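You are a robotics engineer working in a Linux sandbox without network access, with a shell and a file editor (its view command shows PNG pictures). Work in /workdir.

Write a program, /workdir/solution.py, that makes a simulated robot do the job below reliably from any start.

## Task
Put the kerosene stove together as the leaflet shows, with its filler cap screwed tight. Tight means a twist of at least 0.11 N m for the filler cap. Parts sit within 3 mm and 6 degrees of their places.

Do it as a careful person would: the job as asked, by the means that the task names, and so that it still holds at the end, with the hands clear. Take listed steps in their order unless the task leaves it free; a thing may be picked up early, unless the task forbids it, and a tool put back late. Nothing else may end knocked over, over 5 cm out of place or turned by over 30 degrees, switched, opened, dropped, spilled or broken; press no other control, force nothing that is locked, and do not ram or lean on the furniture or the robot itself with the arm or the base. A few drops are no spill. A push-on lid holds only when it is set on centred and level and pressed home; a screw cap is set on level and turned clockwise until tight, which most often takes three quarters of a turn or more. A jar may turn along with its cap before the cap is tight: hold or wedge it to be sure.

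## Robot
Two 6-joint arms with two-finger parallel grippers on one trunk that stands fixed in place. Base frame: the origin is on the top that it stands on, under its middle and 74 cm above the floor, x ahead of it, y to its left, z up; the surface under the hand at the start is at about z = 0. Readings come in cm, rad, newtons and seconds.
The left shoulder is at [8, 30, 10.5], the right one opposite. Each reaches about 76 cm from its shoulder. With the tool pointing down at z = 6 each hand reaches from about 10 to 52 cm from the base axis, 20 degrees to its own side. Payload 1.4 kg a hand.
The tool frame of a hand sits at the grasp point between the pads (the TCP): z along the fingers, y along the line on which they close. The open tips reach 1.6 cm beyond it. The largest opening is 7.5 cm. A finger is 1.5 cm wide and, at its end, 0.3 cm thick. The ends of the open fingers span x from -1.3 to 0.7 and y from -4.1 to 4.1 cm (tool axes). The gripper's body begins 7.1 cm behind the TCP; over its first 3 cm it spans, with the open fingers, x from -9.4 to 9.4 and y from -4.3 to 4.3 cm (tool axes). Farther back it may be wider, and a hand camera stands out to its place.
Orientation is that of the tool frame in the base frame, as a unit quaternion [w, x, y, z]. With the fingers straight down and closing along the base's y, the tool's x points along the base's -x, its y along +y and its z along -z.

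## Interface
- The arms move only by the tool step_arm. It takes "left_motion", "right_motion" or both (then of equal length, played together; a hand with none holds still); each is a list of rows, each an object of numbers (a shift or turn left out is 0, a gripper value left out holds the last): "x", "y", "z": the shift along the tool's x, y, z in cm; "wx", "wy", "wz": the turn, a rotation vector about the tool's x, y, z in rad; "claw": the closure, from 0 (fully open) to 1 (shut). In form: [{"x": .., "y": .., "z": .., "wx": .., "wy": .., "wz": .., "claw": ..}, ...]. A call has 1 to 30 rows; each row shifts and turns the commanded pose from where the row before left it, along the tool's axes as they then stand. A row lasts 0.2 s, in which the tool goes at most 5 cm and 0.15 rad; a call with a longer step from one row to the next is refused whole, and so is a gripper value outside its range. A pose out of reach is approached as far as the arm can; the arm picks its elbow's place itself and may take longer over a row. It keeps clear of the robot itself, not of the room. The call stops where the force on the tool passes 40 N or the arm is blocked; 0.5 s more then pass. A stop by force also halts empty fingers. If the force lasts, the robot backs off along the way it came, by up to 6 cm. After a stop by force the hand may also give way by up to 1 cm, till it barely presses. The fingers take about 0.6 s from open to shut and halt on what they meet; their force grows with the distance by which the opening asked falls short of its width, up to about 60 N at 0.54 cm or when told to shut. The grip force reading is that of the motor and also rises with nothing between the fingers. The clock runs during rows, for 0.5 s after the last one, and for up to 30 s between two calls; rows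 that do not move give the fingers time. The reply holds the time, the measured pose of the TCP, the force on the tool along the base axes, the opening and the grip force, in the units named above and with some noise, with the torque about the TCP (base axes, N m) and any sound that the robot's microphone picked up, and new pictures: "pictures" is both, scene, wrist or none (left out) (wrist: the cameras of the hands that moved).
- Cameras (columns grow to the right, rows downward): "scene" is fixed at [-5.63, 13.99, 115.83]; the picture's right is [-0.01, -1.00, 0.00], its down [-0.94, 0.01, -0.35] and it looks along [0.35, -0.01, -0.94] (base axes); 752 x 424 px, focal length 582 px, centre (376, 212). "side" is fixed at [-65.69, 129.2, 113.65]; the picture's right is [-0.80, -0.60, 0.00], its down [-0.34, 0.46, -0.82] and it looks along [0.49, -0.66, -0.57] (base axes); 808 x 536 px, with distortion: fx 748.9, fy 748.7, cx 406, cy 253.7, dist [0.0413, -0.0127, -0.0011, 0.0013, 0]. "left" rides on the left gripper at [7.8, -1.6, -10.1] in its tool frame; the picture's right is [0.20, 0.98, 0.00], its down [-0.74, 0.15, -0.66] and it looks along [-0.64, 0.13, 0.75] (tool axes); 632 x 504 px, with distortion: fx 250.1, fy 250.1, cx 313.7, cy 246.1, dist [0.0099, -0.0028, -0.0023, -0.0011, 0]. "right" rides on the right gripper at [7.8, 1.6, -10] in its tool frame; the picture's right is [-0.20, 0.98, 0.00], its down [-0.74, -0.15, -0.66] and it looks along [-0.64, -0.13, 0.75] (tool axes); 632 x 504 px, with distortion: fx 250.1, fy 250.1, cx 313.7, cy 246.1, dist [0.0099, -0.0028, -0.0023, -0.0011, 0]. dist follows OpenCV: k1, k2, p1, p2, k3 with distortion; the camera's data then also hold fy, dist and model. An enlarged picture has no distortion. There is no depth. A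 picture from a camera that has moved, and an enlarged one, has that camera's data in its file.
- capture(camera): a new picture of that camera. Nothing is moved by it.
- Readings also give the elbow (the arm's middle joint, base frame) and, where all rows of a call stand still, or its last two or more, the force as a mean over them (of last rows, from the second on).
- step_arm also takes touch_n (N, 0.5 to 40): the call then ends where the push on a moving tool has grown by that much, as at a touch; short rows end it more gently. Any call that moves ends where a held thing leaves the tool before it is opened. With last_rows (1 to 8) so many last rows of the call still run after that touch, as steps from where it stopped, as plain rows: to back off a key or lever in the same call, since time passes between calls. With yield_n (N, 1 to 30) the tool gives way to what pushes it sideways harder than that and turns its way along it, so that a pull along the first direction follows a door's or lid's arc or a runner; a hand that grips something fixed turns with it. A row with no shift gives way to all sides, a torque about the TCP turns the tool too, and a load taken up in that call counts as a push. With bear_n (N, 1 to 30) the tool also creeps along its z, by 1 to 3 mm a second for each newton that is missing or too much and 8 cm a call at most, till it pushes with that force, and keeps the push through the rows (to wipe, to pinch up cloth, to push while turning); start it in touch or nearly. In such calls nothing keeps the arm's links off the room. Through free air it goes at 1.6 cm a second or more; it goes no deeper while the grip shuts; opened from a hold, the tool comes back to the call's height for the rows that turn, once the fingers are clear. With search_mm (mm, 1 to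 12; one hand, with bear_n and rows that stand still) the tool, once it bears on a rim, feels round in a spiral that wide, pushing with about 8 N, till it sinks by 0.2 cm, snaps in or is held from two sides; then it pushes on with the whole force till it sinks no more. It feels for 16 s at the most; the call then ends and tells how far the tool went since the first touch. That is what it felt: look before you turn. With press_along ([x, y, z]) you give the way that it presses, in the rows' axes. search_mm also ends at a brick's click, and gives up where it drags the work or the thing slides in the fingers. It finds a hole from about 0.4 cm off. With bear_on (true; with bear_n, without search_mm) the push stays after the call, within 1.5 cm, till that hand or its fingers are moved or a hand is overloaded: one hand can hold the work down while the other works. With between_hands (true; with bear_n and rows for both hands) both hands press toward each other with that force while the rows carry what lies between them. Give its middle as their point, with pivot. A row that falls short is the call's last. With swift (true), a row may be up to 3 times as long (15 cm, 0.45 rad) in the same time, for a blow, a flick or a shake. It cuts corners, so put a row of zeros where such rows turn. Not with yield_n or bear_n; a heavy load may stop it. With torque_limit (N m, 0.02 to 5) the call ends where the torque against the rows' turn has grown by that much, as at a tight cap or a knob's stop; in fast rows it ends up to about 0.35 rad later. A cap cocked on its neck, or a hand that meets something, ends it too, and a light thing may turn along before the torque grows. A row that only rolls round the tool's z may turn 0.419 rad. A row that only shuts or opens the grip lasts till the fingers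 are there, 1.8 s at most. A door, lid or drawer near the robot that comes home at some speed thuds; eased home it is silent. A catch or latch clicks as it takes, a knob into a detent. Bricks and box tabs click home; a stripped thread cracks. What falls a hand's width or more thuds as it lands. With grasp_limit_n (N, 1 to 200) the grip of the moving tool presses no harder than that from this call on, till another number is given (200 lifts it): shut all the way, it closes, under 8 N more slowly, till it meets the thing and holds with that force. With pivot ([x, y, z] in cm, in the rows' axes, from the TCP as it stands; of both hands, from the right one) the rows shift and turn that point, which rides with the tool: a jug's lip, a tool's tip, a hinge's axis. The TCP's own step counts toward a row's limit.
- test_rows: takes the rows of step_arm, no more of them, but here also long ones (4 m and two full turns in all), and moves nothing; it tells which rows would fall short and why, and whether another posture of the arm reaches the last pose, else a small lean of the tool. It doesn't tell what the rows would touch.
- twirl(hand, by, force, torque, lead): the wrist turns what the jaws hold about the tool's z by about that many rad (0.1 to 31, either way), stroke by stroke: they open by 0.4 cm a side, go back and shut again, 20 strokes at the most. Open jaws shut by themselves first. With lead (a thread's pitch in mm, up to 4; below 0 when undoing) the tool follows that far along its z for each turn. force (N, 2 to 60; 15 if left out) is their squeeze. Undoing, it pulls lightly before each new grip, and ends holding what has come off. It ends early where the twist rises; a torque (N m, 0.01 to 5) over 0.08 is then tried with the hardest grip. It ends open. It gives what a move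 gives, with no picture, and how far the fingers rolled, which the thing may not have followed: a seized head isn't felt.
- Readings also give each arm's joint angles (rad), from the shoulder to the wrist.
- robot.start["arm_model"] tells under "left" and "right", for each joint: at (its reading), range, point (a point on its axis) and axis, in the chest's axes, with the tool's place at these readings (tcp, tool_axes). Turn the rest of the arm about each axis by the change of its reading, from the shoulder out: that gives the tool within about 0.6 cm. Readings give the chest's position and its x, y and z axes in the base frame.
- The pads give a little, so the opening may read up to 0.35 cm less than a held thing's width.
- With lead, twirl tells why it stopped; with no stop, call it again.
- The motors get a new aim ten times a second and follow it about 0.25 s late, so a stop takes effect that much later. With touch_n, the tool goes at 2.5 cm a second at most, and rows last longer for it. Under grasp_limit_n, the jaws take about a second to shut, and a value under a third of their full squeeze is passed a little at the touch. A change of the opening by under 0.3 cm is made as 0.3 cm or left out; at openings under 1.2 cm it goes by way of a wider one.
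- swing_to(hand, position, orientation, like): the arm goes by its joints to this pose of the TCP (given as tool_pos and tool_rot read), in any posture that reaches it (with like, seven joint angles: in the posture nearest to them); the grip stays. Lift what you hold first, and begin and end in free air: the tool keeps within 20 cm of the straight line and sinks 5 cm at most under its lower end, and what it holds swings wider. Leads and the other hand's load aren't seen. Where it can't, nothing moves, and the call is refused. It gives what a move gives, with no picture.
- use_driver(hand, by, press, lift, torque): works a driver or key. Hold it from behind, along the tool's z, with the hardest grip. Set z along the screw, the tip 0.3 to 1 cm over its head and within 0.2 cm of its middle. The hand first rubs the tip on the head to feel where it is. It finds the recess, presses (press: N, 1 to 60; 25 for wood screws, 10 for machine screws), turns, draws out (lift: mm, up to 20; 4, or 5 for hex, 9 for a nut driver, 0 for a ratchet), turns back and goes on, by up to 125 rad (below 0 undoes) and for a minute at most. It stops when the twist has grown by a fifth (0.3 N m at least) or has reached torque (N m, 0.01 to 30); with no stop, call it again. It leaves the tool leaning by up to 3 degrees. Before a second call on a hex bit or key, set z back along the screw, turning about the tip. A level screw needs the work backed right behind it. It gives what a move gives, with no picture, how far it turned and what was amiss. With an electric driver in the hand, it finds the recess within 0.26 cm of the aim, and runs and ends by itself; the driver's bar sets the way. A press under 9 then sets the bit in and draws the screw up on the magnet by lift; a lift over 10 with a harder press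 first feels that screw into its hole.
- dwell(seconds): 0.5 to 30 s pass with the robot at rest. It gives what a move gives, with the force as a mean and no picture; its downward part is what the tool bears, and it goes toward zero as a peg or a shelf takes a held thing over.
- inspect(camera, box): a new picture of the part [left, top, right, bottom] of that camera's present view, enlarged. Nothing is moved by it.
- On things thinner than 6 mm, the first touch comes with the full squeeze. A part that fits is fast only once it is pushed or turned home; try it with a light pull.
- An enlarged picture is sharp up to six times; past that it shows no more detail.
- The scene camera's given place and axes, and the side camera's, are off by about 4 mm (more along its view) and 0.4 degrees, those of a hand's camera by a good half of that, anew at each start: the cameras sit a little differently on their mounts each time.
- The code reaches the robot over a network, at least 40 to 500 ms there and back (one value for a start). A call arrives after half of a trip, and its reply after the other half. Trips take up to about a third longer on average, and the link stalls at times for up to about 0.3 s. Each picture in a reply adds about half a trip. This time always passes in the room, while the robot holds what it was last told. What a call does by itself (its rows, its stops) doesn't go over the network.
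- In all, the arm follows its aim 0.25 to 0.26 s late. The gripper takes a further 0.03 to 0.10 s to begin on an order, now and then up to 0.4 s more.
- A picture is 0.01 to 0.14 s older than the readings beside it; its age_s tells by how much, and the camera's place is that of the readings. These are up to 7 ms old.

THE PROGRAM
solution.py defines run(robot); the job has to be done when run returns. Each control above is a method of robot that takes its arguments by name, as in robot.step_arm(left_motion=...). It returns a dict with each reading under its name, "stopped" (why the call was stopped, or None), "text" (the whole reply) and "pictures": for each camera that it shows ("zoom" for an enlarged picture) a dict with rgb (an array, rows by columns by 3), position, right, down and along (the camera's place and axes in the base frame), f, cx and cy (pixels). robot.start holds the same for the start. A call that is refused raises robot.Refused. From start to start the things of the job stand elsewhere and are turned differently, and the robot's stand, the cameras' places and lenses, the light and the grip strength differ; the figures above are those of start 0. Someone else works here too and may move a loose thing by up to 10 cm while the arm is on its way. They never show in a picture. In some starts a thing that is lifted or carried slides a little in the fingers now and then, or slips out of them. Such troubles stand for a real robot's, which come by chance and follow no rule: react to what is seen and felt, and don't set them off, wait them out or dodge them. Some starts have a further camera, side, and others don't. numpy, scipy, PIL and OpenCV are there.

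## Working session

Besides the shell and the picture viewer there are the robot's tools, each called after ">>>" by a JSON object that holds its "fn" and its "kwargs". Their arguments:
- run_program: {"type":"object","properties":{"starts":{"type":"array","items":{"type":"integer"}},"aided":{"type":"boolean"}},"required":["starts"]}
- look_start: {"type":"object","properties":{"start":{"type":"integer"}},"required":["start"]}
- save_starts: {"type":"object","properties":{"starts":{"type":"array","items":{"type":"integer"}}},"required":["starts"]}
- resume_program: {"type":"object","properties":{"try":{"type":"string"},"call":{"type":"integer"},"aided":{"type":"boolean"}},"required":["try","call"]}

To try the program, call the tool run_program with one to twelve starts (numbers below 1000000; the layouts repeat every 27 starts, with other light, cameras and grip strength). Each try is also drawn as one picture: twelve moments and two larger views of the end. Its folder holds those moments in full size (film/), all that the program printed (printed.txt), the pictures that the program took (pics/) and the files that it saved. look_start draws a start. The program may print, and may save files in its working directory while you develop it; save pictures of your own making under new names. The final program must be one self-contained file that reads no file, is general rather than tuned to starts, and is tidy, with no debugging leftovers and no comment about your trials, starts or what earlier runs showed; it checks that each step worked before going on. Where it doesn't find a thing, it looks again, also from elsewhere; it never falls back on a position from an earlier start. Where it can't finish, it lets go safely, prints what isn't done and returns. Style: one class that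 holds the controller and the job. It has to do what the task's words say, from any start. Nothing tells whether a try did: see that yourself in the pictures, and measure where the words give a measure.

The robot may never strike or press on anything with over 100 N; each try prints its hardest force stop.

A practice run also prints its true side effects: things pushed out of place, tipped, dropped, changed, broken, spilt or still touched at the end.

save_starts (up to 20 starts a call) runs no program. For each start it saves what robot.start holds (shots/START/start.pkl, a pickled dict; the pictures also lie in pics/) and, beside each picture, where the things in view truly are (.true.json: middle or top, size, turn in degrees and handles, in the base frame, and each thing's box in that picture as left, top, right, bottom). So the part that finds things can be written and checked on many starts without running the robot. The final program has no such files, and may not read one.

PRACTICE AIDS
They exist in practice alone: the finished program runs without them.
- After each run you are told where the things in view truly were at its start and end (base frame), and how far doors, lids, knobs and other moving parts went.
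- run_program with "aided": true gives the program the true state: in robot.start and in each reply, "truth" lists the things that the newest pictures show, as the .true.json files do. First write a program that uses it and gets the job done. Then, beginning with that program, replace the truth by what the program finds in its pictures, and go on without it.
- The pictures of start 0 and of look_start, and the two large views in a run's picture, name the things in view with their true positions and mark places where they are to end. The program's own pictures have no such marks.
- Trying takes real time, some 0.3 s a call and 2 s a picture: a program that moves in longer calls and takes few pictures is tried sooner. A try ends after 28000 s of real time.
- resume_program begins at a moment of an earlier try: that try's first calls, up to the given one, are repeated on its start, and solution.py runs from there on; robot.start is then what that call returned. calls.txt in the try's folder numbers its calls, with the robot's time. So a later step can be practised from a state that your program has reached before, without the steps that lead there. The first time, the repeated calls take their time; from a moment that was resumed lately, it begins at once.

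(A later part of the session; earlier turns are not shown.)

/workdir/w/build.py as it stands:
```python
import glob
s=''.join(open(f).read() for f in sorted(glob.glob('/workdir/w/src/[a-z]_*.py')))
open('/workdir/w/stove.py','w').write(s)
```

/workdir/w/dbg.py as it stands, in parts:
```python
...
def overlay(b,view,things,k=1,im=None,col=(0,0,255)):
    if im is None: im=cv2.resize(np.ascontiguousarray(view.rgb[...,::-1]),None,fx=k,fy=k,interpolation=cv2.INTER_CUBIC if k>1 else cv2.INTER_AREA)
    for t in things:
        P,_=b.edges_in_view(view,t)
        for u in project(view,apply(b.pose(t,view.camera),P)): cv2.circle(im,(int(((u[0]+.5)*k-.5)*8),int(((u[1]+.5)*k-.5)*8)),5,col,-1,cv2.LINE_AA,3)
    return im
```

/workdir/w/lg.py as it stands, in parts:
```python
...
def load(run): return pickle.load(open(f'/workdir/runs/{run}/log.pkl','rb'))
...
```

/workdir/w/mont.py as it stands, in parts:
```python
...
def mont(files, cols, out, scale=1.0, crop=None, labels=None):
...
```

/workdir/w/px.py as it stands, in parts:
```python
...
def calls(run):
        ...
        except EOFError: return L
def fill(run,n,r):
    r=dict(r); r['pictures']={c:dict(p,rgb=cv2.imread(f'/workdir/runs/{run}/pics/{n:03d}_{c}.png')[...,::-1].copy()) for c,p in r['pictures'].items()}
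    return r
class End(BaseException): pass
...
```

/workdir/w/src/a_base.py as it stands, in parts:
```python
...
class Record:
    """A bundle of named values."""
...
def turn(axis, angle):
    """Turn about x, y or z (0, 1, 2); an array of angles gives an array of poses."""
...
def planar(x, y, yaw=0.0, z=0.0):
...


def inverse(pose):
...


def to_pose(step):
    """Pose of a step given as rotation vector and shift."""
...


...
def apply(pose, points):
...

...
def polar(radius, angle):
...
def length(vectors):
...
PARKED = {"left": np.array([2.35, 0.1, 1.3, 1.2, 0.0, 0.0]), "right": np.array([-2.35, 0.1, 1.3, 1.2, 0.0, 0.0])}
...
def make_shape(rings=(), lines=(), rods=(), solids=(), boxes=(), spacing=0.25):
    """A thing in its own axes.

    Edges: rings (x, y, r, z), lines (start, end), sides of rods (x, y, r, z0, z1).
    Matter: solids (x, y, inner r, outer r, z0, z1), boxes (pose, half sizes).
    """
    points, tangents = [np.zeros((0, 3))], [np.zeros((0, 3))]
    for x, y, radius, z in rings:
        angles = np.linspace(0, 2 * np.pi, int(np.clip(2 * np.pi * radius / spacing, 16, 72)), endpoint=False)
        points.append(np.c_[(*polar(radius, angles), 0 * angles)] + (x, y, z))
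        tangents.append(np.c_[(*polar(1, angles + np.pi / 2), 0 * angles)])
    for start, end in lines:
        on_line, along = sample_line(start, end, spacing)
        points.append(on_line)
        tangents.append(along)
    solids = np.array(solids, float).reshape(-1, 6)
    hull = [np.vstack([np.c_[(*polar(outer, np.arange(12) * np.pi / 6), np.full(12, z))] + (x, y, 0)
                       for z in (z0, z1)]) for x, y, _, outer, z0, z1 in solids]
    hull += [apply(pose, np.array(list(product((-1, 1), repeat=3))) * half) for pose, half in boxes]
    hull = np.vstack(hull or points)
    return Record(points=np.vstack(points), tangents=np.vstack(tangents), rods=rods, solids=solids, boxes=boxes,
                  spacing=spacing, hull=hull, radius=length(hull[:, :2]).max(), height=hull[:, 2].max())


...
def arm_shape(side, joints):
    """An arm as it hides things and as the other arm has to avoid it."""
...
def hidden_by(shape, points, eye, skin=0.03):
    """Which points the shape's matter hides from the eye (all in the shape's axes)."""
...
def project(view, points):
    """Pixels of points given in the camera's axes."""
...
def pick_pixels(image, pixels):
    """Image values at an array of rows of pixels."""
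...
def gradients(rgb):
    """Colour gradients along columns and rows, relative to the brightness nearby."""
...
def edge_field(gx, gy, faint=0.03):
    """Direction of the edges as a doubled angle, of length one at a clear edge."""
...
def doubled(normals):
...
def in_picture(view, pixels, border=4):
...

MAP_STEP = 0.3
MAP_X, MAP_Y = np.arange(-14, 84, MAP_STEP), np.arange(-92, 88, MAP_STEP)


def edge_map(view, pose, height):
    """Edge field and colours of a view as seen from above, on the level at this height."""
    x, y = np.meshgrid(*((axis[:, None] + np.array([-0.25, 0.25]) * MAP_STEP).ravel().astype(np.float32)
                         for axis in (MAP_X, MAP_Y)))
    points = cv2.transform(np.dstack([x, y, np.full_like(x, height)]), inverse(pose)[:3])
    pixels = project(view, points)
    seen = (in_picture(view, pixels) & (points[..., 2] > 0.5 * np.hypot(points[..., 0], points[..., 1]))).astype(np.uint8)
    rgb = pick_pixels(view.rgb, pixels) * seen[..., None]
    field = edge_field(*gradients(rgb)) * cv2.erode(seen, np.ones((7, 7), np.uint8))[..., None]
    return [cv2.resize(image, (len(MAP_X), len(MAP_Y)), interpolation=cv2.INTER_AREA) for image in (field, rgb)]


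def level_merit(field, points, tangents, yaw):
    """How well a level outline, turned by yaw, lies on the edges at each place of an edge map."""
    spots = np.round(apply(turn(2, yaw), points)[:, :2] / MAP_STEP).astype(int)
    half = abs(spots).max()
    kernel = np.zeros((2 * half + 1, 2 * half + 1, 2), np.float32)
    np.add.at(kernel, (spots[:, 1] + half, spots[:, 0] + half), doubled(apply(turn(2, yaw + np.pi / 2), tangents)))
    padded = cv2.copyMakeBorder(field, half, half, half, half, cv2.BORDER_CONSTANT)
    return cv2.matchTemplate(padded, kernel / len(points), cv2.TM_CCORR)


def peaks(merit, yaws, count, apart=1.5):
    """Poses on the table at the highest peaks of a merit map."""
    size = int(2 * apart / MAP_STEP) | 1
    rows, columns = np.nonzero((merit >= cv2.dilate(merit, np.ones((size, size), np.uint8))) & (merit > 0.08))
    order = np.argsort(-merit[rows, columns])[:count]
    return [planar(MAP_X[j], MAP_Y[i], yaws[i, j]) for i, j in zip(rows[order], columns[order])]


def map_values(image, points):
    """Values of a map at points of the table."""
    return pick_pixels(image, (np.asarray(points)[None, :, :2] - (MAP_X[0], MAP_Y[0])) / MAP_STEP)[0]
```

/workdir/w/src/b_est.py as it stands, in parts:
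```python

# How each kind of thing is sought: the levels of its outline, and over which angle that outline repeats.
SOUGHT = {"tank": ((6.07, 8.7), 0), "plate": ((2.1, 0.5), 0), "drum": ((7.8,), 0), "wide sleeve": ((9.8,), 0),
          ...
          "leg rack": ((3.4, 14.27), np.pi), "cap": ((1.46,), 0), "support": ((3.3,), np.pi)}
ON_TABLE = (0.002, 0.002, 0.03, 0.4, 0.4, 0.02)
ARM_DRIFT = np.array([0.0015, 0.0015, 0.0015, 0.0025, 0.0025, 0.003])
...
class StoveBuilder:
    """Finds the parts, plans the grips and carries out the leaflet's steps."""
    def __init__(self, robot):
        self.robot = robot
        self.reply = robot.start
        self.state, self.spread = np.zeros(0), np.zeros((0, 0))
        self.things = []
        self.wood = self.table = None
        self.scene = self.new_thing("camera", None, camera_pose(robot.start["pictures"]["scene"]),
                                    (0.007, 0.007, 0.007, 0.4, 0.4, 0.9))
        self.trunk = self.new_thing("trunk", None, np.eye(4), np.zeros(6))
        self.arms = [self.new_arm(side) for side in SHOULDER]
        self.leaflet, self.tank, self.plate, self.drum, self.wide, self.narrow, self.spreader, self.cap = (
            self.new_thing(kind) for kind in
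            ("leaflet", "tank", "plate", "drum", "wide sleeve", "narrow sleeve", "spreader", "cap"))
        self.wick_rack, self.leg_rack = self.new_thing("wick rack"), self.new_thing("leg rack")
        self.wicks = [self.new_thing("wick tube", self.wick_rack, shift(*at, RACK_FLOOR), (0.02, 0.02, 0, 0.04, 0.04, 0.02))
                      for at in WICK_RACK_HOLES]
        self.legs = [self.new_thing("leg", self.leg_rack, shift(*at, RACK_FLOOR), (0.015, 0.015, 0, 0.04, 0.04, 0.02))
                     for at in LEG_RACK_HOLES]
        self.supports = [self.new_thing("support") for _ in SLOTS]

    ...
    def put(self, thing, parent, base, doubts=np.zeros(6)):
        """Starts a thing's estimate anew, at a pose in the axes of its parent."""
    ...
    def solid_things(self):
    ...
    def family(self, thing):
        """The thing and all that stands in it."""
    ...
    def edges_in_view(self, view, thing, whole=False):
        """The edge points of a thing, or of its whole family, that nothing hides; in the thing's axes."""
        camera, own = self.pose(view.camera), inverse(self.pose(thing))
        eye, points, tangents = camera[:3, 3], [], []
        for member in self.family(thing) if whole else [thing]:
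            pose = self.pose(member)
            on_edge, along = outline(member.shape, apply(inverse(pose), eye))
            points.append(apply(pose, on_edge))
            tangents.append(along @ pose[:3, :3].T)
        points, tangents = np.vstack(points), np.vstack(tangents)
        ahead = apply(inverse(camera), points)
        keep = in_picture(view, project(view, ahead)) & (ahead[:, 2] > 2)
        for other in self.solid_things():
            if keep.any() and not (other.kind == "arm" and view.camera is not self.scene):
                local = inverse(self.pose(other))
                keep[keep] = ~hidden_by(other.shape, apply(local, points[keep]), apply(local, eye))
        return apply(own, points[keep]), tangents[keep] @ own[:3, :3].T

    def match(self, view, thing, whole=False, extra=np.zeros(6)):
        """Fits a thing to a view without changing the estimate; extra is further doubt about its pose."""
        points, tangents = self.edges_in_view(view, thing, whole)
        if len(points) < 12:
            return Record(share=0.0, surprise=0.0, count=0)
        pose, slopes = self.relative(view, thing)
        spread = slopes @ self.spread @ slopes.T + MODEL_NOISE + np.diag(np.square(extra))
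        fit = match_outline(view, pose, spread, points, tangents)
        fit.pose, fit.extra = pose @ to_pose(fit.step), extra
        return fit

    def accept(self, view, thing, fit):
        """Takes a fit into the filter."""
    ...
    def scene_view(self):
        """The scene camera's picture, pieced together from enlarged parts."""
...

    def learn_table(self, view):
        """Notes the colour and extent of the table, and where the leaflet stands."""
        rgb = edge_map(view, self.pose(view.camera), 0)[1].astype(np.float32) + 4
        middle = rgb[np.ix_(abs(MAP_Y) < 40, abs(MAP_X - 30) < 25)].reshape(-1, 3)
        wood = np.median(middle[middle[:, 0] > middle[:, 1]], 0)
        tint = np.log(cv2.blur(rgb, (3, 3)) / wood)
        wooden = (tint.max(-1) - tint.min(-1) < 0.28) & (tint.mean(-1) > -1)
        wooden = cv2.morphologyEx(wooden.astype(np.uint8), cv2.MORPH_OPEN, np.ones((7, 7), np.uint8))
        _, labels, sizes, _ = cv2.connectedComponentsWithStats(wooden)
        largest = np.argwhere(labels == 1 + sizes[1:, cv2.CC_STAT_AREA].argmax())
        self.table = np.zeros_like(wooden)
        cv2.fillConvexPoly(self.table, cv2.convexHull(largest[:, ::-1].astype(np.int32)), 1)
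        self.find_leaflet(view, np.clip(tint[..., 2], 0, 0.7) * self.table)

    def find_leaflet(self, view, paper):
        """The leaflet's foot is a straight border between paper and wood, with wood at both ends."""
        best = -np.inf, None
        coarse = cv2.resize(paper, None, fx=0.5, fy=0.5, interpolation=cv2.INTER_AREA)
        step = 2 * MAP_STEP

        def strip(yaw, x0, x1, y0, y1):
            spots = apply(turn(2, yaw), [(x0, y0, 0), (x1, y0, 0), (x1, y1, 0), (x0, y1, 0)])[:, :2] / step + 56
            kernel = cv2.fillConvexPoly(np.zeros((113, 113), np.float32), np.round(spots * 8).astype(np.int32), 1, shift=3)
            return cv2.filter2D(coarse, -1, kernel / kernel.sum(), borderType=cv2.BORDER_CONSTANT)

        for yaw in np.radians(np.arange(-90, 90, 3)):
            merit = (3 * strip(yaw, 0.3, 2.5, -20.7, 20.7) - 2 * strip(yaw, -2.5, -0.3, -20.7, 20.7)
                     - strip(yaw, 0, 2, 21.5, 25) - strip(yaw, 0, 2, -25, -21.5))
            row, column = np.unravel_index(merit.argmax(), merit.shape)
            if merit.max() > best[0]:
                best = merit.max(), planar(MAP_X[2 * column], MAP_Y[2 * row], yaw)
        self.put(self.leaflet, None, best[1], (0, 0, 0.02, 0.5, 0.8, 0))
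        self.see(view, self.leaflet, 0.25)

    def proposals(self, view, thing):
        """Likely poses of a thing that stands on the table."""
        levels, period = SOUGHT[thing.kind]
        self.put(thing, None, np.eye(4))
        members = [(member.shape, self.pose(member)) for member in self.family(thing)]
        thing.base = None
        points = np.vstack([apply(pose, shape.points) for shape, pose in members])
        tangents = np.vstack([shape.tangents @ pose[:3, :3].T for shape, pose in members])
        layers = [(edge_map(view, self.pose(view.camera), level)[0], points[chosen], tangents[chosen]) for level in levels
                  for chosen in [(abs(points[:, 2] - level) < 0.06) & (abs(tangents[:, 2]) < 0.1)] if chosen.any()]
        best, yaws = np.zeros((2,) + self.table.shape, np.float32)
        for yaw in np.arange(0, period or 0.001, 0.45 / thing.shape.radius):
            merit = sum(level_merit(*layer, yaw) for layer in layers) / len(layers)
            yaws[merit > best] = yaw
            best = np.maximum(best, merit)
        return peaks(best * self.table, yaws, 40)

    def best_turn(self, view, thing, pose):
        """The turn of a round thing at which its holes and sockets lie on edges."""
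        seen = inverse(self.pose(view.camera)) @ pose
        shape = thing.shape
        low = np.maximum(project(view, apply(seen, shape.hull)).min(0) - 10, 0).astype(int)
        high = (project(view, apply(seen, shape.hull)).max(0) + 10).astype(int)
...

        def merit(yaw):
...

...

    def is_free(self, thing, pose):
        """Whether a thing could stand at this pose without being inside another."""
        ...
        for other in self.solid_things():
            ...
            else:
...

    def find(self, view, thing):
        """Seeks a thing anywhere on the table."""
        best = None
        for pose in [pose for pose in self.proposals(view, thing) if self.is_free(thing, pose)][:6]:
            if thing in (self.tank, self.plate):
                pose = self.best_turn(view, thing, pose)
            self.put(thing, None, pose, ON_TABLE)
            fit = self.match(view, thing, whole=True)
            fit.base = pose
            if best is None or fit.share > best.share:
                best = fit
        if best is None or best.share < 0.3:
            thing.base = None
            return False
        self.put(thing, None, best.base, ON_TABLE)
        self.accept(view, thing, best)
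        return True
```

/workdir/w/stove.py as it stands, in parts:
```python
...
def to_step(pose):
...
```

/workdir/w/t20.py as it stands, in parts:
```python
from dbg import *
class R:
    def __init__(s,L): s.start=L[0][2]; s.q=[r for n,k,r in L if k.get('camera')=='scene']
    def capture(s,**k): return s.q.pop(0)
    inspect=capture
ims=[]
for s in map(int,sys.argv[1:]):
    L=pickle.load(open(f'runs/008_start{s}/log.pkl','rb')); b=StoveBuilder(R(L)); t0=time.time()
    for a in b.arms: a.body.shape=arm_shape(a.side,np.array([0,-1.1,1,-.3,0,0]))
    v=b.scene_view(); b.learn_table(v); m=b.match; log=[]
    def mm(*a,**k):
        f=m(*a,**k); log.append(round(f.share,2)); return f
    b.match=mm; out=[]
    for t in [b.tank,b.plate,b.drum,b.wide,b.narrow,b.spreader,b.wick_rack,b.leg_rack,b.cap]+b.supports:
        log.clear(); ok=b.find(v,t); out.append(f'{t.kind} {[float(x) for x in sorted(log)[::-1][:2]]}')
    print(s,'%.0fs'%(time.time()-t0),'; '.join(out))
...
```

```bash
cd /workdir; python3 - <<'E'
s=open('w/src/a_base.py').read()
s=s.replace('''    hull = [np.vstack([np.c_[(*polar(outer, np.arange(12) * np.pi / 6), np.full(12, z))] + (x, y, 0)
                       for z in (z0, z1)]) for x, y, _, outer, z0, z1 in solids]
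    hull += [apply(pose, np.array(list(product((-1, 1), repeat=3))) * half) for pose, half in boxes]
    hull = np.vstack(hull or points)
    return Record(points=np.vstack(points), tangents=np.vstack(tangents), rods=rods, solids=solids, boxes=boxes,
                  spacing=spacing, hull=hull, radius=length(hull[:, :2]).max(), height=hull[:, 2].max())
''','''    pieces = [np.vstack([np.c_[(*polar(outer, np.arange(12) * np.pi / 6), np.full(12, z))] + (x, y, 0)
                         for z in (z0, z1)]) for x, y, _, outer, z0, z1 in solids]
    pieces += [apply(pose, np.array(list(product((-1, 1), repeat=3))) * half) for pose, half in boxes]
    hull = np.vstack(pieces or points)
    return Record(points=np.vstack(points), tangents=np.vstack(tangents), rods=rods, solids=solids, boxes=boxes,
                  spacing=spacing, pieces=pieces, hull=hull, radius=length(hull[:, :2]).max(), height=hull[:, 2].max())
''')
i=s.index('MAP_STEP = 0.3')
s=s[:i]+'''MAP_STEP = 0.3
MAP_X, MAP_Y = np.arange(-18, 90, MAP_STEP), np.arange(-96, 96, MAP_STEP)


def from_above(view, pose, height):
    """A view's picture as a map of the level at this height, at twice the maps' resolution."""
    x, y = np.meshgrid(*(np.linspace(axis[0] - MAP_STEP / 4, axis[-1] + MAP_STEP / 4, len(axis) // 4)
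                         for axis in (MAP_X, MAP_Y)))
    size = 2 * len(MAP_X), 2 * len(MAP_Y)
    points = apply(inverse(pose), np.dstack([x, y, np.full_like(x, height)]))
    pixels = np.where(points[..., 2:] > 0.5 * length(points[..., :2])[..., None], project(view, points), -1e5)
    grid = np.dstack(np.meshgrid(*(np.linspace(0, coarse - 1, fine) for coarse, fine in zip(x.shape[::-1], size))))
    pixels = pick_pixels(pixels.astype(np.float32), grid)
    seen = np.ones(view.rgb.shape[:2], np.uint8) if view.blocked is None else np.uint8(~view.blocked)
    return pick_pixels(view.rgb, pixels), cv2.erode(pick_pixels(seen, pixels), np.ones((7, 7), np.uint8))


def edge_map(view, pose, height):
    """Edge field and colours of a view as seen from above."""
    rgb, seen = from_above(view, pose, height)
    return [cv2.resize(image, (len(MAP_X), len(MAP_Y)), interpolation=cv2.INTER_AREA)
            for image in (edge_field(*gradients(rgb)) * seen[..., None], rgb)]


def level_merit(field, points, tangents, yaw):
    """How well a level outline, turned by yaw, lies on the edges at each place of an edge map."""
    spots = np.round(apply(turn(2, yaw), points)[:, :2] / MAP_STEP).astype(int)
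    half, (rows, columns) = abs(spots).max(), field.shape[:2]
    planes = cv2.split(cv2.copyMakeBorder(field, half, half, half, half, cv2.BORDER_CONSTANT))
    merit = np.zeros((rows, columns), np.float32)
    for (x, y), weights in zip(spots + half, doubled(apply(turn(2, yaw + np.pi / 2), tangents)) / len(points)):
        for plane, weight in zip(planes, weights):
            cv2.scaleAdd(plane[y:y + rows, x:x + columns], weight, merit, merit)
    return merit


def peaks(merit, yaws, count, apart=1.5):
    """Poses on the table at the highest peaks of a merit map."""
    size = int(2 * apart / MAP_STEP) | 1
    rows, columns = np.nonzero((merit >= cv2.dilate(merit, np.ones((size, size), np.uint8))) & (merit > 0.05))
    order = np.argsort(-merit[rows, columns])[:count]
    return [planar(MAP_X[j], MAP_Y[i], yaws[i, j]) for i, j in zip(rows[order], columns[order])]


def paint(mask, points, value):
    """Fills the hull of points of the table in a map."""
    spots = np.round((points[:, :2] - (MAP_X[0], MAP_Y[0])) / MAP_STEP).astype(np.int32)
    cv2.fillConvexPoly(mask, cv2.convexHull(spots), value)
'''
open('w/src/a_base.py','w').write(s)

s=open('w/src/b_est.py').read()
i=s.index('    def learn_table'); j=s.index('    def find_leaflet')
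s=s[:i]+'''    def learn_table(self, view):
        """Notes the colour and extent of the table, and where the leaflet stands."""
        rgb = edge_map(view, self.pose(view.camera), 0)[1].astype(np.float32) + 4
        middle = rgb[np.ix_(abs(MAP_Y) < 40, abs(MAP_X - 30) < 25)].reshape(-1, 3)
        tint = np.log(cv2.blur(rgb, (3, 3)) / np.median(middle[middle[:, 0] > middle[:, 1]], 0))
        wooden = (tint.max(-1) - tint.min(-1) < 0.28) & (tint.mean(-1) > -1)
        wooden = cv2.morphologyEx(wooden.astype(np.uint8), cv2.MORPH_OPEN, np.ones((7, 7), np.uint8))
        _, labels, sizes, _ = cv2.connectedComponentsWithStats(wooden)
        largest = np.argwhere(labels == 1 + sizes[1:, cv2.CC_STAT_AREA].argmax())[:, ::-1]
        self.table = np.zeros_like(wooden)
        cv2.fillConvexPoly(self.table, cv2.boxPoints(cv2.minAreaRect(largest.astype(np.int32))).astype(np.int32), 1)
        self.find_leaflet(view, np.clip(tint[..., 2], 0, 0.7) * (tint[..., 0] > -0.25) * self.table)

'''+s[j:]
i=s.index('    def proposals'); j=s.index('    def best_turn')
s=s[:i]+'''    def free_room(self, ignored=()):
        """Map of the distance from each place on the table to its edge or to a known thing."""
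        free = self.table.copy()
        for other in self.solid_things():
            if other not in ignored and other.kind != "arm" and other.parent is None:
                for piece in other.shape.pieces:
                    paint(free, apply(self.pose(other), piece), 0)
        return cv2.distanceTransform(free, cv2.DIST_L2, 3) * MAP_STEP

    def proposals(self, view, thing):
        """Likely poses of a thing that stands on the table."""
        levels, period, room = SOUGHT[thing.kind]
        self.put(thing, None, np.eye(4))
        members = [(member.shape, self.pose(member)) for member in self.family(thing)]
        thing.base = None
        points = np.vstack([apply(pose, shape.points) for shape, pose in members])
        tangents = np.vstack([shape.tangents @ pose[:3, :3].T for shape, pose in members])
        layers = []
        for level in levels:
            chosen = np.flatnonzero((abs(points[:, 2] - level) < 0.06) & (abs(tangents[:, 2]) < 0.1))
            chosen = chosen[::len(chosen) // 80 + 1]
            if len(chosen):
                field, rgb = edge_map(view, self.pose(view.camera), level)
                layers.append((field, points[chosen], tangents[chosen]))
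        best, yaws = np.zeros((2,) + self.table.shape, np.float32)
        for yaw in np.arange(0, period or 0.001, 0.45 / thing.shape.radius):
            merit = sum(level_merit(*layer, yaw) for layer in layers) / len(layers)
            yaws[merit > best] = yaw
            best = np.maximum(best, merit)
        if thing.kind == "support":
            red = rgb[..., 0].astype(np.float32)
            best *= np.clip(1.2 - cv2.blur(red, (3, 3)) / (cv2.blur(red, (21, 21)) + 1), 0, 1)
        return peaks(best * (self.free_room() > room), yaws, 12)

'''+s[j:]
i=s.index('    def is_free')
s=s[:i]+'''    def find(self, view, thing):
        """Seeks a thing anywhere on the table."""
        best = Record(share=0.0)
        for pose in self.proposals(view, thing):
            if thing in (self.tank, self.plate):
                pose = self.best_turn(view, thing, pose)
            self.put(thing, None, pose, ON_TABLE)
            fit = self.match(view, thing, whole=True)
            fit.base, fit.share = pose, fit.share * min(1, 1.6 * fit.shown)
            best = max(best, fit, key=lambda one: one.share)
            if best.share > 0.75 or (best.share > 0.5 and best.share > 2 * fit.share):
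                break
        if best.share < (0.33 if thing.shape.radius > 5 else 0.5):
            thing.base = None
            return False
        self.put(thing, None, best.base, ON_TABLE)
        self.accept(view, thing, best)
        return True
'''
s=s.replace(s[s.index('# How each kind'):s.index('ON_TABLE =')],'''# How each kind is sought: the levels of its outline, the angle over which that repeats, the room it needs.
SOUGHT = {"tank": ((6.07, 8.7), 0, 10), "plate": ((2.1, 0.5), 0, 8), "drum": ((7.8,), 0, 6.5),
          "wide sleeve": ((9.8,), 0, 4.5), "narrow sleeve": ((11.4,), 0, 2.2), "spreader": ((1.3,), 0, 2.5),
          "wick rack": ((2.4, 7.04), np.pi, 3), "leg rack": ((3.4, 14.27), np.pi, 2), "cap": ((1.46,), 0, 1),
          "support": ((3.3,), np.pi, 0.8)}
''')
s=s.replace('''        """The edge points of a thing, or of its whole family, that nothing hides; in the thing's axes."""''','''        """Edge points of a thing or of its whole family that nothing hides, in the thing's axes.

        Also gives their share of the points that the thing does not hide itself.
        """''')
s=s.replace('''        keep = in_picture(view, project(view, ahead)) & (ahead[:, 2] > 2)
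        for other in self.solid_things():
            if keep.any() and not (other.kind == "arm" and view.camera is not self.scene):
                local = inverse(self.pose(other))
                keep[keep] = ~hidden_by(other.shape, apply(local, points[keep]), apply(local, eye))
        return apply(own, points[keep]), tangents[keep] @ own[:3, :3].T
''','''        facing = ~hidden_by(thing.shape, apply(own, points), apply(own, eye))
        keep = facing & in_picture(view, project(view, ahead)) & (ahead[:, 2] > 2)
        for other in self.solid_things():
            if keep.any() and other is not thing and not (other.kind == "arm" and view.camera is not self.scene):
                local = inverse(self.pose(other))
                keep[keep] = ~hidden_by(other.shape, apply(local, points[keep]), apply(local, eye))
        return apply(own, points[keep]), tangents[keep] @ own[:3, :3].T, keep.sum() / max(facing.sum(), 1)
''')
s=s.replace('''        points, tangents = self.edges_in_view(view, thing, whole)
        if len(points) < 12:
            return Record(share=0.0, surprise=0.0, count=0)''','''        points, tangents, shown = self.edges_in_view(view, thing, whole)
        if len(points) < 12:
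            return Record(share=0.0, surprise=0.0, shown=0.0)''').replace("fit.pose, fit.extra = pose @ to_pose(fit.step), extra","fit.pose, fit.extra, fit.shown = pose @ to_pose(fit.step), extra, shown")
s=s.replace("self.wood = self.table = None","self.table = None")
open('w/src/b_est.py','w').write(s)
s=open('w/dbg.py').read().replace("P,_=b.edges","P,_,_=b.edges")
s+='''
from px import *
class R8:
    def __init__(s,L): s.start=L[0][2]; s.q=[r for n,k,r in L if k.get('camera')=='scene']
    def capture(s,**k): return s.q.pop(0)
    inspect=capture
import glob,os
def survey_builder(s):
    """builder with arms parked and the scene view of layout s"""
    runs=sorted(glob.glob(f'/workdir/runs/*_start{s}/calls.pkl'))
    if runs:
        run=runs[0].split('/')[-2]; L=calls(run); i=[n for n,c in enumerate(L) if c[0]=='capture' and c[1]['camera']=='scene'][0]
        L=[(c[0],c[1],fill(run,n,c[2])) for n,c in enumerate(L[:i+10]) if n==0 or n>=i]; q=PARKED
    else:
        L=pickle.load(open(f'/workdir/runs/008_start{s}/log.pkl','rb')); q={h:np.array([0,-1.1,1,-.3,0,0]) for h in PARKED}
    b=StoveBuilder(R8(L))
    for a in b.arms: a.body.shape=arm_shape(a.side,q[a.side])
    v=b.scene_view()
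    return b,v
def topmap(b,v):
    im=edge_map(v,b.pose(b.scene),0)[1][...,::-1].copy(); im[b.table==0]//=2
    for t in b.solid_things():
        if t.kind not in ('arm','trunk'):
            P=apply(b.pose(t),t.shape.points); e=b.pose(b.scene)[:3,3]; P=e+(P-e)*(e[2]/(e[2]-P[:,2:]))
            for u in (P[:,:2]-(MAP_X[0],MAP_Y[0]))/MAP_STEP: cv2.circle(im,(int(u[0]),int(u[1])),1,(0,0,255),-1)
    return np.ascontiguousarray(im.transpose(1,0,2)[::-1,::-1])
'''
open('w/dbg.py','w').write(s)
open('w/t20.py','w').write('''from dbg import *
ims=[]
for s in map(int,sys.argv[1:]):
    b,v=survey_builder(s); t0=time.time()
    b.learn_table(v); m=b.match; log=[]
    def mm(*a,**k):
        f=m(*a,**k); log.append(f); return f
    b.match=mm; out=[]
    for t in [b.tank,b.plate,b.drum,b.wide,b.narrow,b.spreader,b.wick_rack,b.leg_rack,b.cap]+b.supports:
        log.clear(); ok=b.find(v,t); out.append(t.kind[:4]+('' if ok else ' MISSED')+' '+'/'.join('%d'%(100*x) for x in sorted(f.share for f in log)[::-1][:2]))
    print(s,'%.0fs'%(time.time()-t0),'; '.join(out))
    ims.append(topmap(b,v)); del b.match; b.robot=None; b.reply=None
    pickle.dump(b,open(f'/workdir/w/lay/{s}.pkl','wb'))
mont(ims,4,'/workdir/w/m0.png',.75,labels=sys.argv[1:])
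''')
E
mkdir -p w/lay; python3 w/build.py; cd w; python3 t20.py 0 1 2 3 4 5 6 7 8 9 10 11 12 13 14 15 19 21 23
```

```text
[ WARN:0@0.274] global loadsave.cpp:275 findDecoder imread_('/workdir/runs/010_start0/pics/005_scene.png'): can't open/read file: check file path/integrity
Traceback (most recent call last):
  File "/workdir/w/t20.py", line 4, in <module>
    b,v=survey_builder(s); t0=time.time()
        ~~~~~~~~~~~~~~^^^
  File "/workdir/w/dbg.py", line 25, in survey_builder
    L=[(c[0],c[1],fill(run,n,c[2])) for n,c in enumerate(L[:i+10]) if n==0 or n>=i]; q=PARKED
                  ~~~~^^^^^^^^^^^^
  File "/workdir/w/px.py", line 24, in fill
    r=dict(r); r['pictures']={c:dict(p,rgb=cv2.imread(f'/workdir/runs/{run}/pics/{n:03d}_{c}.png')[...,::-1].copy()) for c,p in r['pictures'].items()}
                                           ~~~~~~~~~~~~~~~~~~~~~~~~~~~~~~~~~~~~~~~~~~~~~~~~~~~~~~~^^^^^^^^^^
TypeError: 'NoneType' object is not subscriptable
```

```bash
cd /workdir; ls runs/010_start0 runs/010_start0/pics | tr '\n' ' '; cat runs/010_start0/calls.txt | tr '\n' ';'; ls runs/006_start25/pics | tr '\n' ' '
```

```text
runs/010_start0: calls.pkl calls.txt film film.png pics printed.txt solution.py  runs/010_start0/pics: 000_left.json 000_left.png 000_right.json 000_right.png 000_scene.json 000_scene.png 000_side.json 000_side.png 007_scene.json 007_scene.png 008_zoom.json 008_zoom.png 009_zoom.json 009_zoom.png 010_zoom.json 010_zoom.png 011_zoom.json 011_zoom.png 012_zoom.json 012_zoom.png 013_zoom.json 013_zoom.png 014_zoom.json 014_zoom.png 015_zoom.json 015_zoom.png 016_zoom.json 016_zoom.png 017_left.json 017_left.png 019_zoom.json 019_zoom.png 020_right.json 020_right.png 021_zoom.json 021_zoom.png 1 6.6 s step_arm;2 8.0 s swing_to;3 14.9 s step_arm;4 16.3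 s swing_to;5 16.7 s capture;6 17.2 s inspect;7 17.8 s inspect;8 18.3 s inspect;9 18.8 s inspect;10 19.3 s inspect;11 19.8 s inspect;12 20.4 s inspect;13 20.9 s inspect;14 21.4 s inspect;15 21.9 s capture;16 22.4 s inspect;17 22.9 s capture;18 23.4 s inspect;000_left.json 000_left.png 000_right.json 000_right.png 000_scene.json 000_scene.png 000_side.json 000_side.png 001_zoom.json 001_zoom.png 002_zoom.json 002_zoom.png 004_left.json 004_left.png 005_left.json 005_left.png 007_left.json 007_left.png 008_left.json 008_left.png 010_left.json 010_left.png 011_left.json 011_left.png 013_left.json 013_left.png 014_left.json 014_left.png 016_left.json 016_left.png 017_left.json 017_left.png 019_left.json 019_left.png 020_left.json 020_left.png 022_left.json 022_left.png 023_left.json 023_left.png 024_left.json 024_left.png 026_left.json 026_left.png 030_right.json 030_right.png 031_right.json 031_right.png 033_right.json 033_right.png 034_right.json 034_right.png 035_right.json 035_right.png 037_right.json 037_right.png 038_right.json 038_right.png 040_right.json 040_right.png 041_right.json 041_right.png 043_right.json 043_right.png 044_right.json 044_right.png 046_right.json 046_right.png 047_right.json 047_right.png 049_right.json 049_right.png 050_right.json 050_right.png 051_right.json 051_right.png 
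```

```bash
cd /workdir; python3 - <<'E'
s=open('w/px.py').read()
s=s.replace('''def fill(run,n,r):
    r=dict(r); r['pictures']={c:dict(p,rgb=cv2.imread(f'/workdir/runs/{run}/pics/{n:03d}_{c}.png')[...,::-1].copy()) for c,p in r['pictures'].items()}
''','''_N={}
def picfile(run,n,c):
    if run not in _N:
        nums=sorted({int(os.path.basename(f).split('_')[0]) for f in glob.glob(f'/workdir/runs/{run}/pics/*.png')})
        _N[run]=dict(zip([i for i,x in enumerate(calls(run)) if x[2]['pictures']],nums))
    return f'/workdir/runs/{run}/pics/{_N[run][n]:03d}_{c}.png'
def fill(run,n,r):
    r=dict(r); r['pictures']={c:dict(p,rgb=cv2.imread(picfile(run,n,c))[...,::-1].copy()) for c,p in r['pictures'].items()}
''')
open('w/px.py','w').write(s)
E
cd w; python3 t20.py 0 1 2 3 4 5 6 7 8 9 10 11 12 13 14 15 19 21 23
```

```text
0 12s tank 86; plat 91; drum 46/43; wide 59/20; narr 77; spre 87; wick 58/40; leg  75; cap 81; supp 73/66; supp 66/30; supp MISSED 30/30
1 8s tank 85; plat 83; drum 48/22; wide 69/27; narr 88; spre 79; wick 51/40; leg  74/12; cap 76; supp 77/70; supp 70/67; supp 67/0
2 7s tank 86; plat 83; drum 49/47; wide 68/21; narr 90; spre 82; wick 57/44; leg  77; cap 72/35; supp 76; supp 79; supp 82
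3 7s tank 77; plat 86; drum 45/23; wide 48/23; narr 83; spre 86; wick 55/46; leg  71/47; cap 78; supp 80; supp 88/44; supp 87/44
4 7s tank 78; plat 85; drum 45/28; wide 50/30; narr 90; spre 76; wick 55/43; leg  70/47; cap 88; supp 78; supp 81/72; supp 72/8
5 5s tank 89; plat 88; drum 45/23; wide 85; narr 86; spre 98; wick 61/43; leg  64/37; cap 82; supp 74/72; supp 72/0; supp 78/0
6 7s tank 56/54; plat 90; drum 71/20; wide 76; narr 79; spre 86; wick 72/53; leg  78; cap 89/46; supp 82/73; supp 78/73; supp 73/22
7 6s tank 85; plat 75; drum 55/26; wide 63/60; narr 89; spre 85; wick 61/47; leg  79; cap 66/0; supp 82; supp 79/73; supp 73/0
8 5s tank 87; plat 90; drum 53/21; wide 89; narr 80; spre 92; wick 63/45; leg  73/46; cap 77; supp 80/0; supp 82/0; supp MISSED 39/26
9 5s tank 82; plat 82; drum 47/21; wide 54/30; narr 73/37; spre 86; wick 56/41; leg  68/49; cap 85; supp 90; supp 80; supp 89/0
10 8s tank 77; plat 90; drum 53/18; wide 53/28; narr 84; spre 88; wick 58/44; leg  84; cap 86; supp MISSED 42/39; supp MISSED 42/39; supp MISSED 42/39
11 6s tank 83; plat 83; drum 47/42; wide 60/27; narr 87; spre 85; wick 63/47; leg  68/45; cap 85; supp 78; supp 84/70; supp 70/0
12 7s tank 80; plat 87; drum 48/21; wide 62/27; narr 84; spre 93; wick 63/47; leg  78; cap 82; supp 78/39; supp 75/70; supp 71/46
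13 5s tank 89; plat 87; drum 52/23; wide 59/31; narr 77; spre 85; wick 66/51; leg  76; cap 78; supp 75/73; supp 74/73; supp 73/22
14 9s tank 82; plat 82; drum 52/28; wide 55/52; narr 90; spre 74/0; wick 54/42; leg  80; cap 80; supp 83; supp 81; supp 71/43
15 5s tank 82; plat 88; drum 47/26; wide 48/29; narr 78; spre 86; wick 55/41; leg  74/46; cap 67/0; supp 95/70; supp 75/70; supp 70/0
19 6s tank 82; plat 87; drum 45/40; wide 70/38; narr 88; spre 90; wick 64/49; leg  70/45; cap 91/0; supp 81; supp 72/69; supp 68/0
21 7s tank 77; plat 94; drum 87; wide 94; narr 82; spre 92; wick 70/51; leg  83; cap 88; supp MISSED 36/30; supp MISSED 36/30; supp MISSED 36/30
23 6s tank 79; plat 85; drum 57/25; wide 58/23; narr 89; spre 88; wick 49/40; leg  79; cap 76; supp 80; supp 78; supp 90
```

```bash
cd /workdir/w; python3 - <<'E'
from dbg import *
ims=[]
for s in (0,8,10,21,6,7):
    _,v=survey_builder(s); b=pickle.load(open(f'lay/{s}.pkl','rb')); v.camera=b.scene
    ims.append(topmap(b,v))
mont(ims,3,'m0.png',1,labels=(0,8,10,21,6,7))
for s in (0,1,2,3,4,5,6,7,8,9,10,11,12,13,14,15,19,21,23):
    b=pickle.load(open(f'lay/{s}.pkl','rb')); T={}
    for f in glob.glob(f'../shots/{s}/pics/*.true.json'):
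        for t in json.load(open(f))['things']: T.setdefault(t['name'],[]).append(t['centre'][:2])
    e=[]
    for n,ts in (('stove tank',[b.tank]),('draught drum',[b.drum]),('wide burner sleeve',[b.wide]),('narrow burner sleeve',[b.narrow]),('flame spreader',[b.spreader]),('wick tube',b.wicks),('stove leg',b.legs)):
        if n in T: e.append(max(min(length(b.pose(t)[:2,3]-c) for t in ts) for c in T[n]))
    print(s,np.round(e,1))
E
```

```text
0 [0.7 0.8 1.2 0.5 0.8 0.9 0.4]
1 [0.9 1.1 1.4 1.1 1.2 1.3 0.9]
2 [0.8 1.3 1.2 1.3 0.9 1.1 0.5]
3 [0.4 0.3 0.5 0.2 0.2 0.4 0.4]
4 [0.3 0.4 0.8 0.3 0.1 0.6 0.3]
5 [0.9 0.9 0.9 1.1 0.8 0.8 0.8]
6 [1.9 1.9 1.9 1.7 1.8 1.7 1.9]
7 [0.9 1.4 1.7 1.2 1.5 1.7 0.7]
8 [1.  1.  0.9 0.8 0.9 0.8 1. ]
9 [0.7 1.  1.4 1.4 0.8 1.2 0.7]
10 [0.8 1.1 1.3 1.  1.2 1.  0.8]
11 [1.3 1.6 1.9 1.5 1.4 1.7 0.8]
12 [0.8 1.  1.4 0.7 1.3 1.1 0.6]
13 [0.4 0.7 0.9 1.  0.6 0.8 0.4]
14 [1.7 2.1 2.1 2.  2.5 2.1 1.3]
15 [0.4 0.6 1.  1.1 0.8 0.8 0.5]
19 [0.5 0.6 0.7 0.2 0.4 0.5 0.3]
21 [0.6 0.8 0.8 0.7 0.8 0.8 0.5]
23 [0.2 0.3 0.7 0.5 0.4 0.5 0.5]
```

View /workdir/w/m0.png

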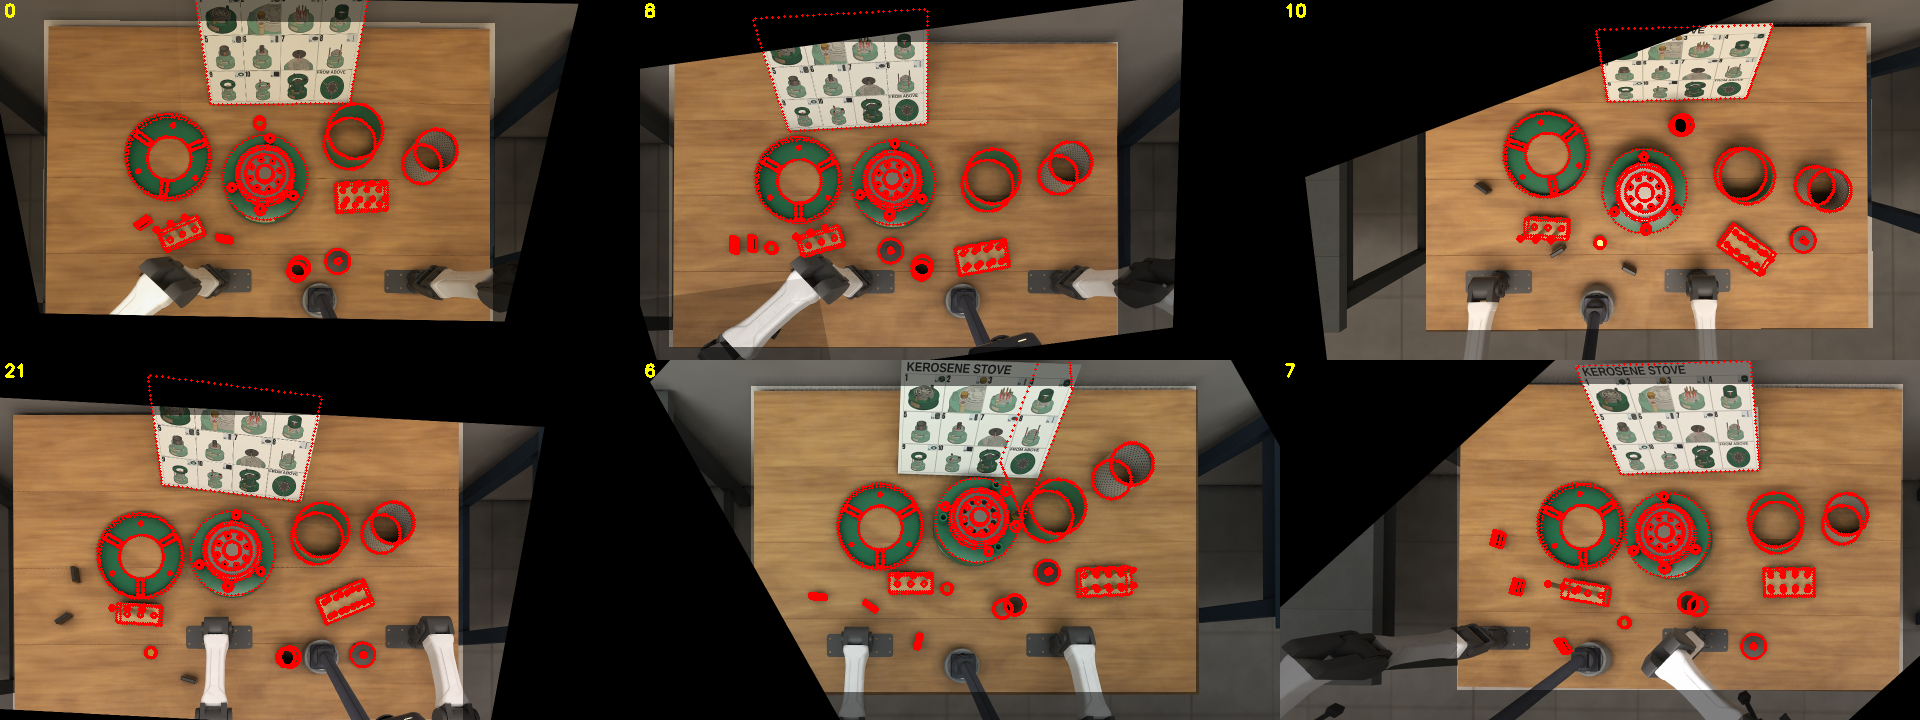

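```bash
cd /workdir/w; python3 - <<'E'
from dbg import *
ims=[]
for s in (10,21):
    _,v=survey_builder(s); b=pickle.load(open(f'lay/{s}.pkl','rb')); v.camera=b.scene
    t=b.supports[0]
    for p in b.proposals(v,t)[:4]:
        b.put(t,None,p,ON_TABLE); f=b.match(v,t); u=project(v,b.pose(t,b.scene)[:3,3]).astype(int)
        im0=overlay(b,v,[t],4)
        if f.share>0: b.accept(v,t,f)
        im=overlay(b,v,[t],4,im0,(0,255,0))[4*u[1]-220:4*u[1]+220,4*u[0]-220:4*u[0]+220]
        print(s,p[:2,3],round(f.share,2),round(f.shown,2)); ims.append(im.copy())
mont(ims,4,'m0.png',1)
E
```

```text
10 [ 81.6 -53.1] 0.37 0.85
10 [ 63.9 -78.9] 0.26 1.0
10 [ 31.8 -79.2] 0.26 1.0
10 [ 81.6 -66. ] 0.39 1.0
21 [-3.9 90.3] 0.25 1.0
21 [-16.8 -18.6] 0.0 0.0
21 [41.1 90.6] 0.25 1.0
21 [ 17.1 -40.8] 0.26 1.0
```

```bash
cd /workdir/w; python3 - <<'E'
from dbg import *
ims=[]
for s in (10,21):
    _,v=survey_builder(s); b=pickle.load(open(f'lay/{s}.pkl','rb')); v.camera=b.scene
    f,rgb=edge_map(v,b.pose(b.scene),3.3); room=b.free_room()
    im=np.dstack([np.clip(room*40,0,255),length(f)*255,length(f)*255]).astype(np.uint8)
    ims+= [np.ascontiguousarray(x.transpose(1,0,2)[::-1,::-1])[120:,:420] for x in (im,rgb[...,::-1])]
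mont(ims,2,'m0.png',2)
E
```

```text
(no output)
```

```bash
cd /workdir/w; python3 - <<'E'
from dbg import *
_,v=survey_builder(6); b=pickle.load(open('lay/6.pkl','rb')); print(to_step(b.pose(b.leaflet)))
E
```

```text
[  0.      0.      1.204  61.058 -26.038   0.   ]
```

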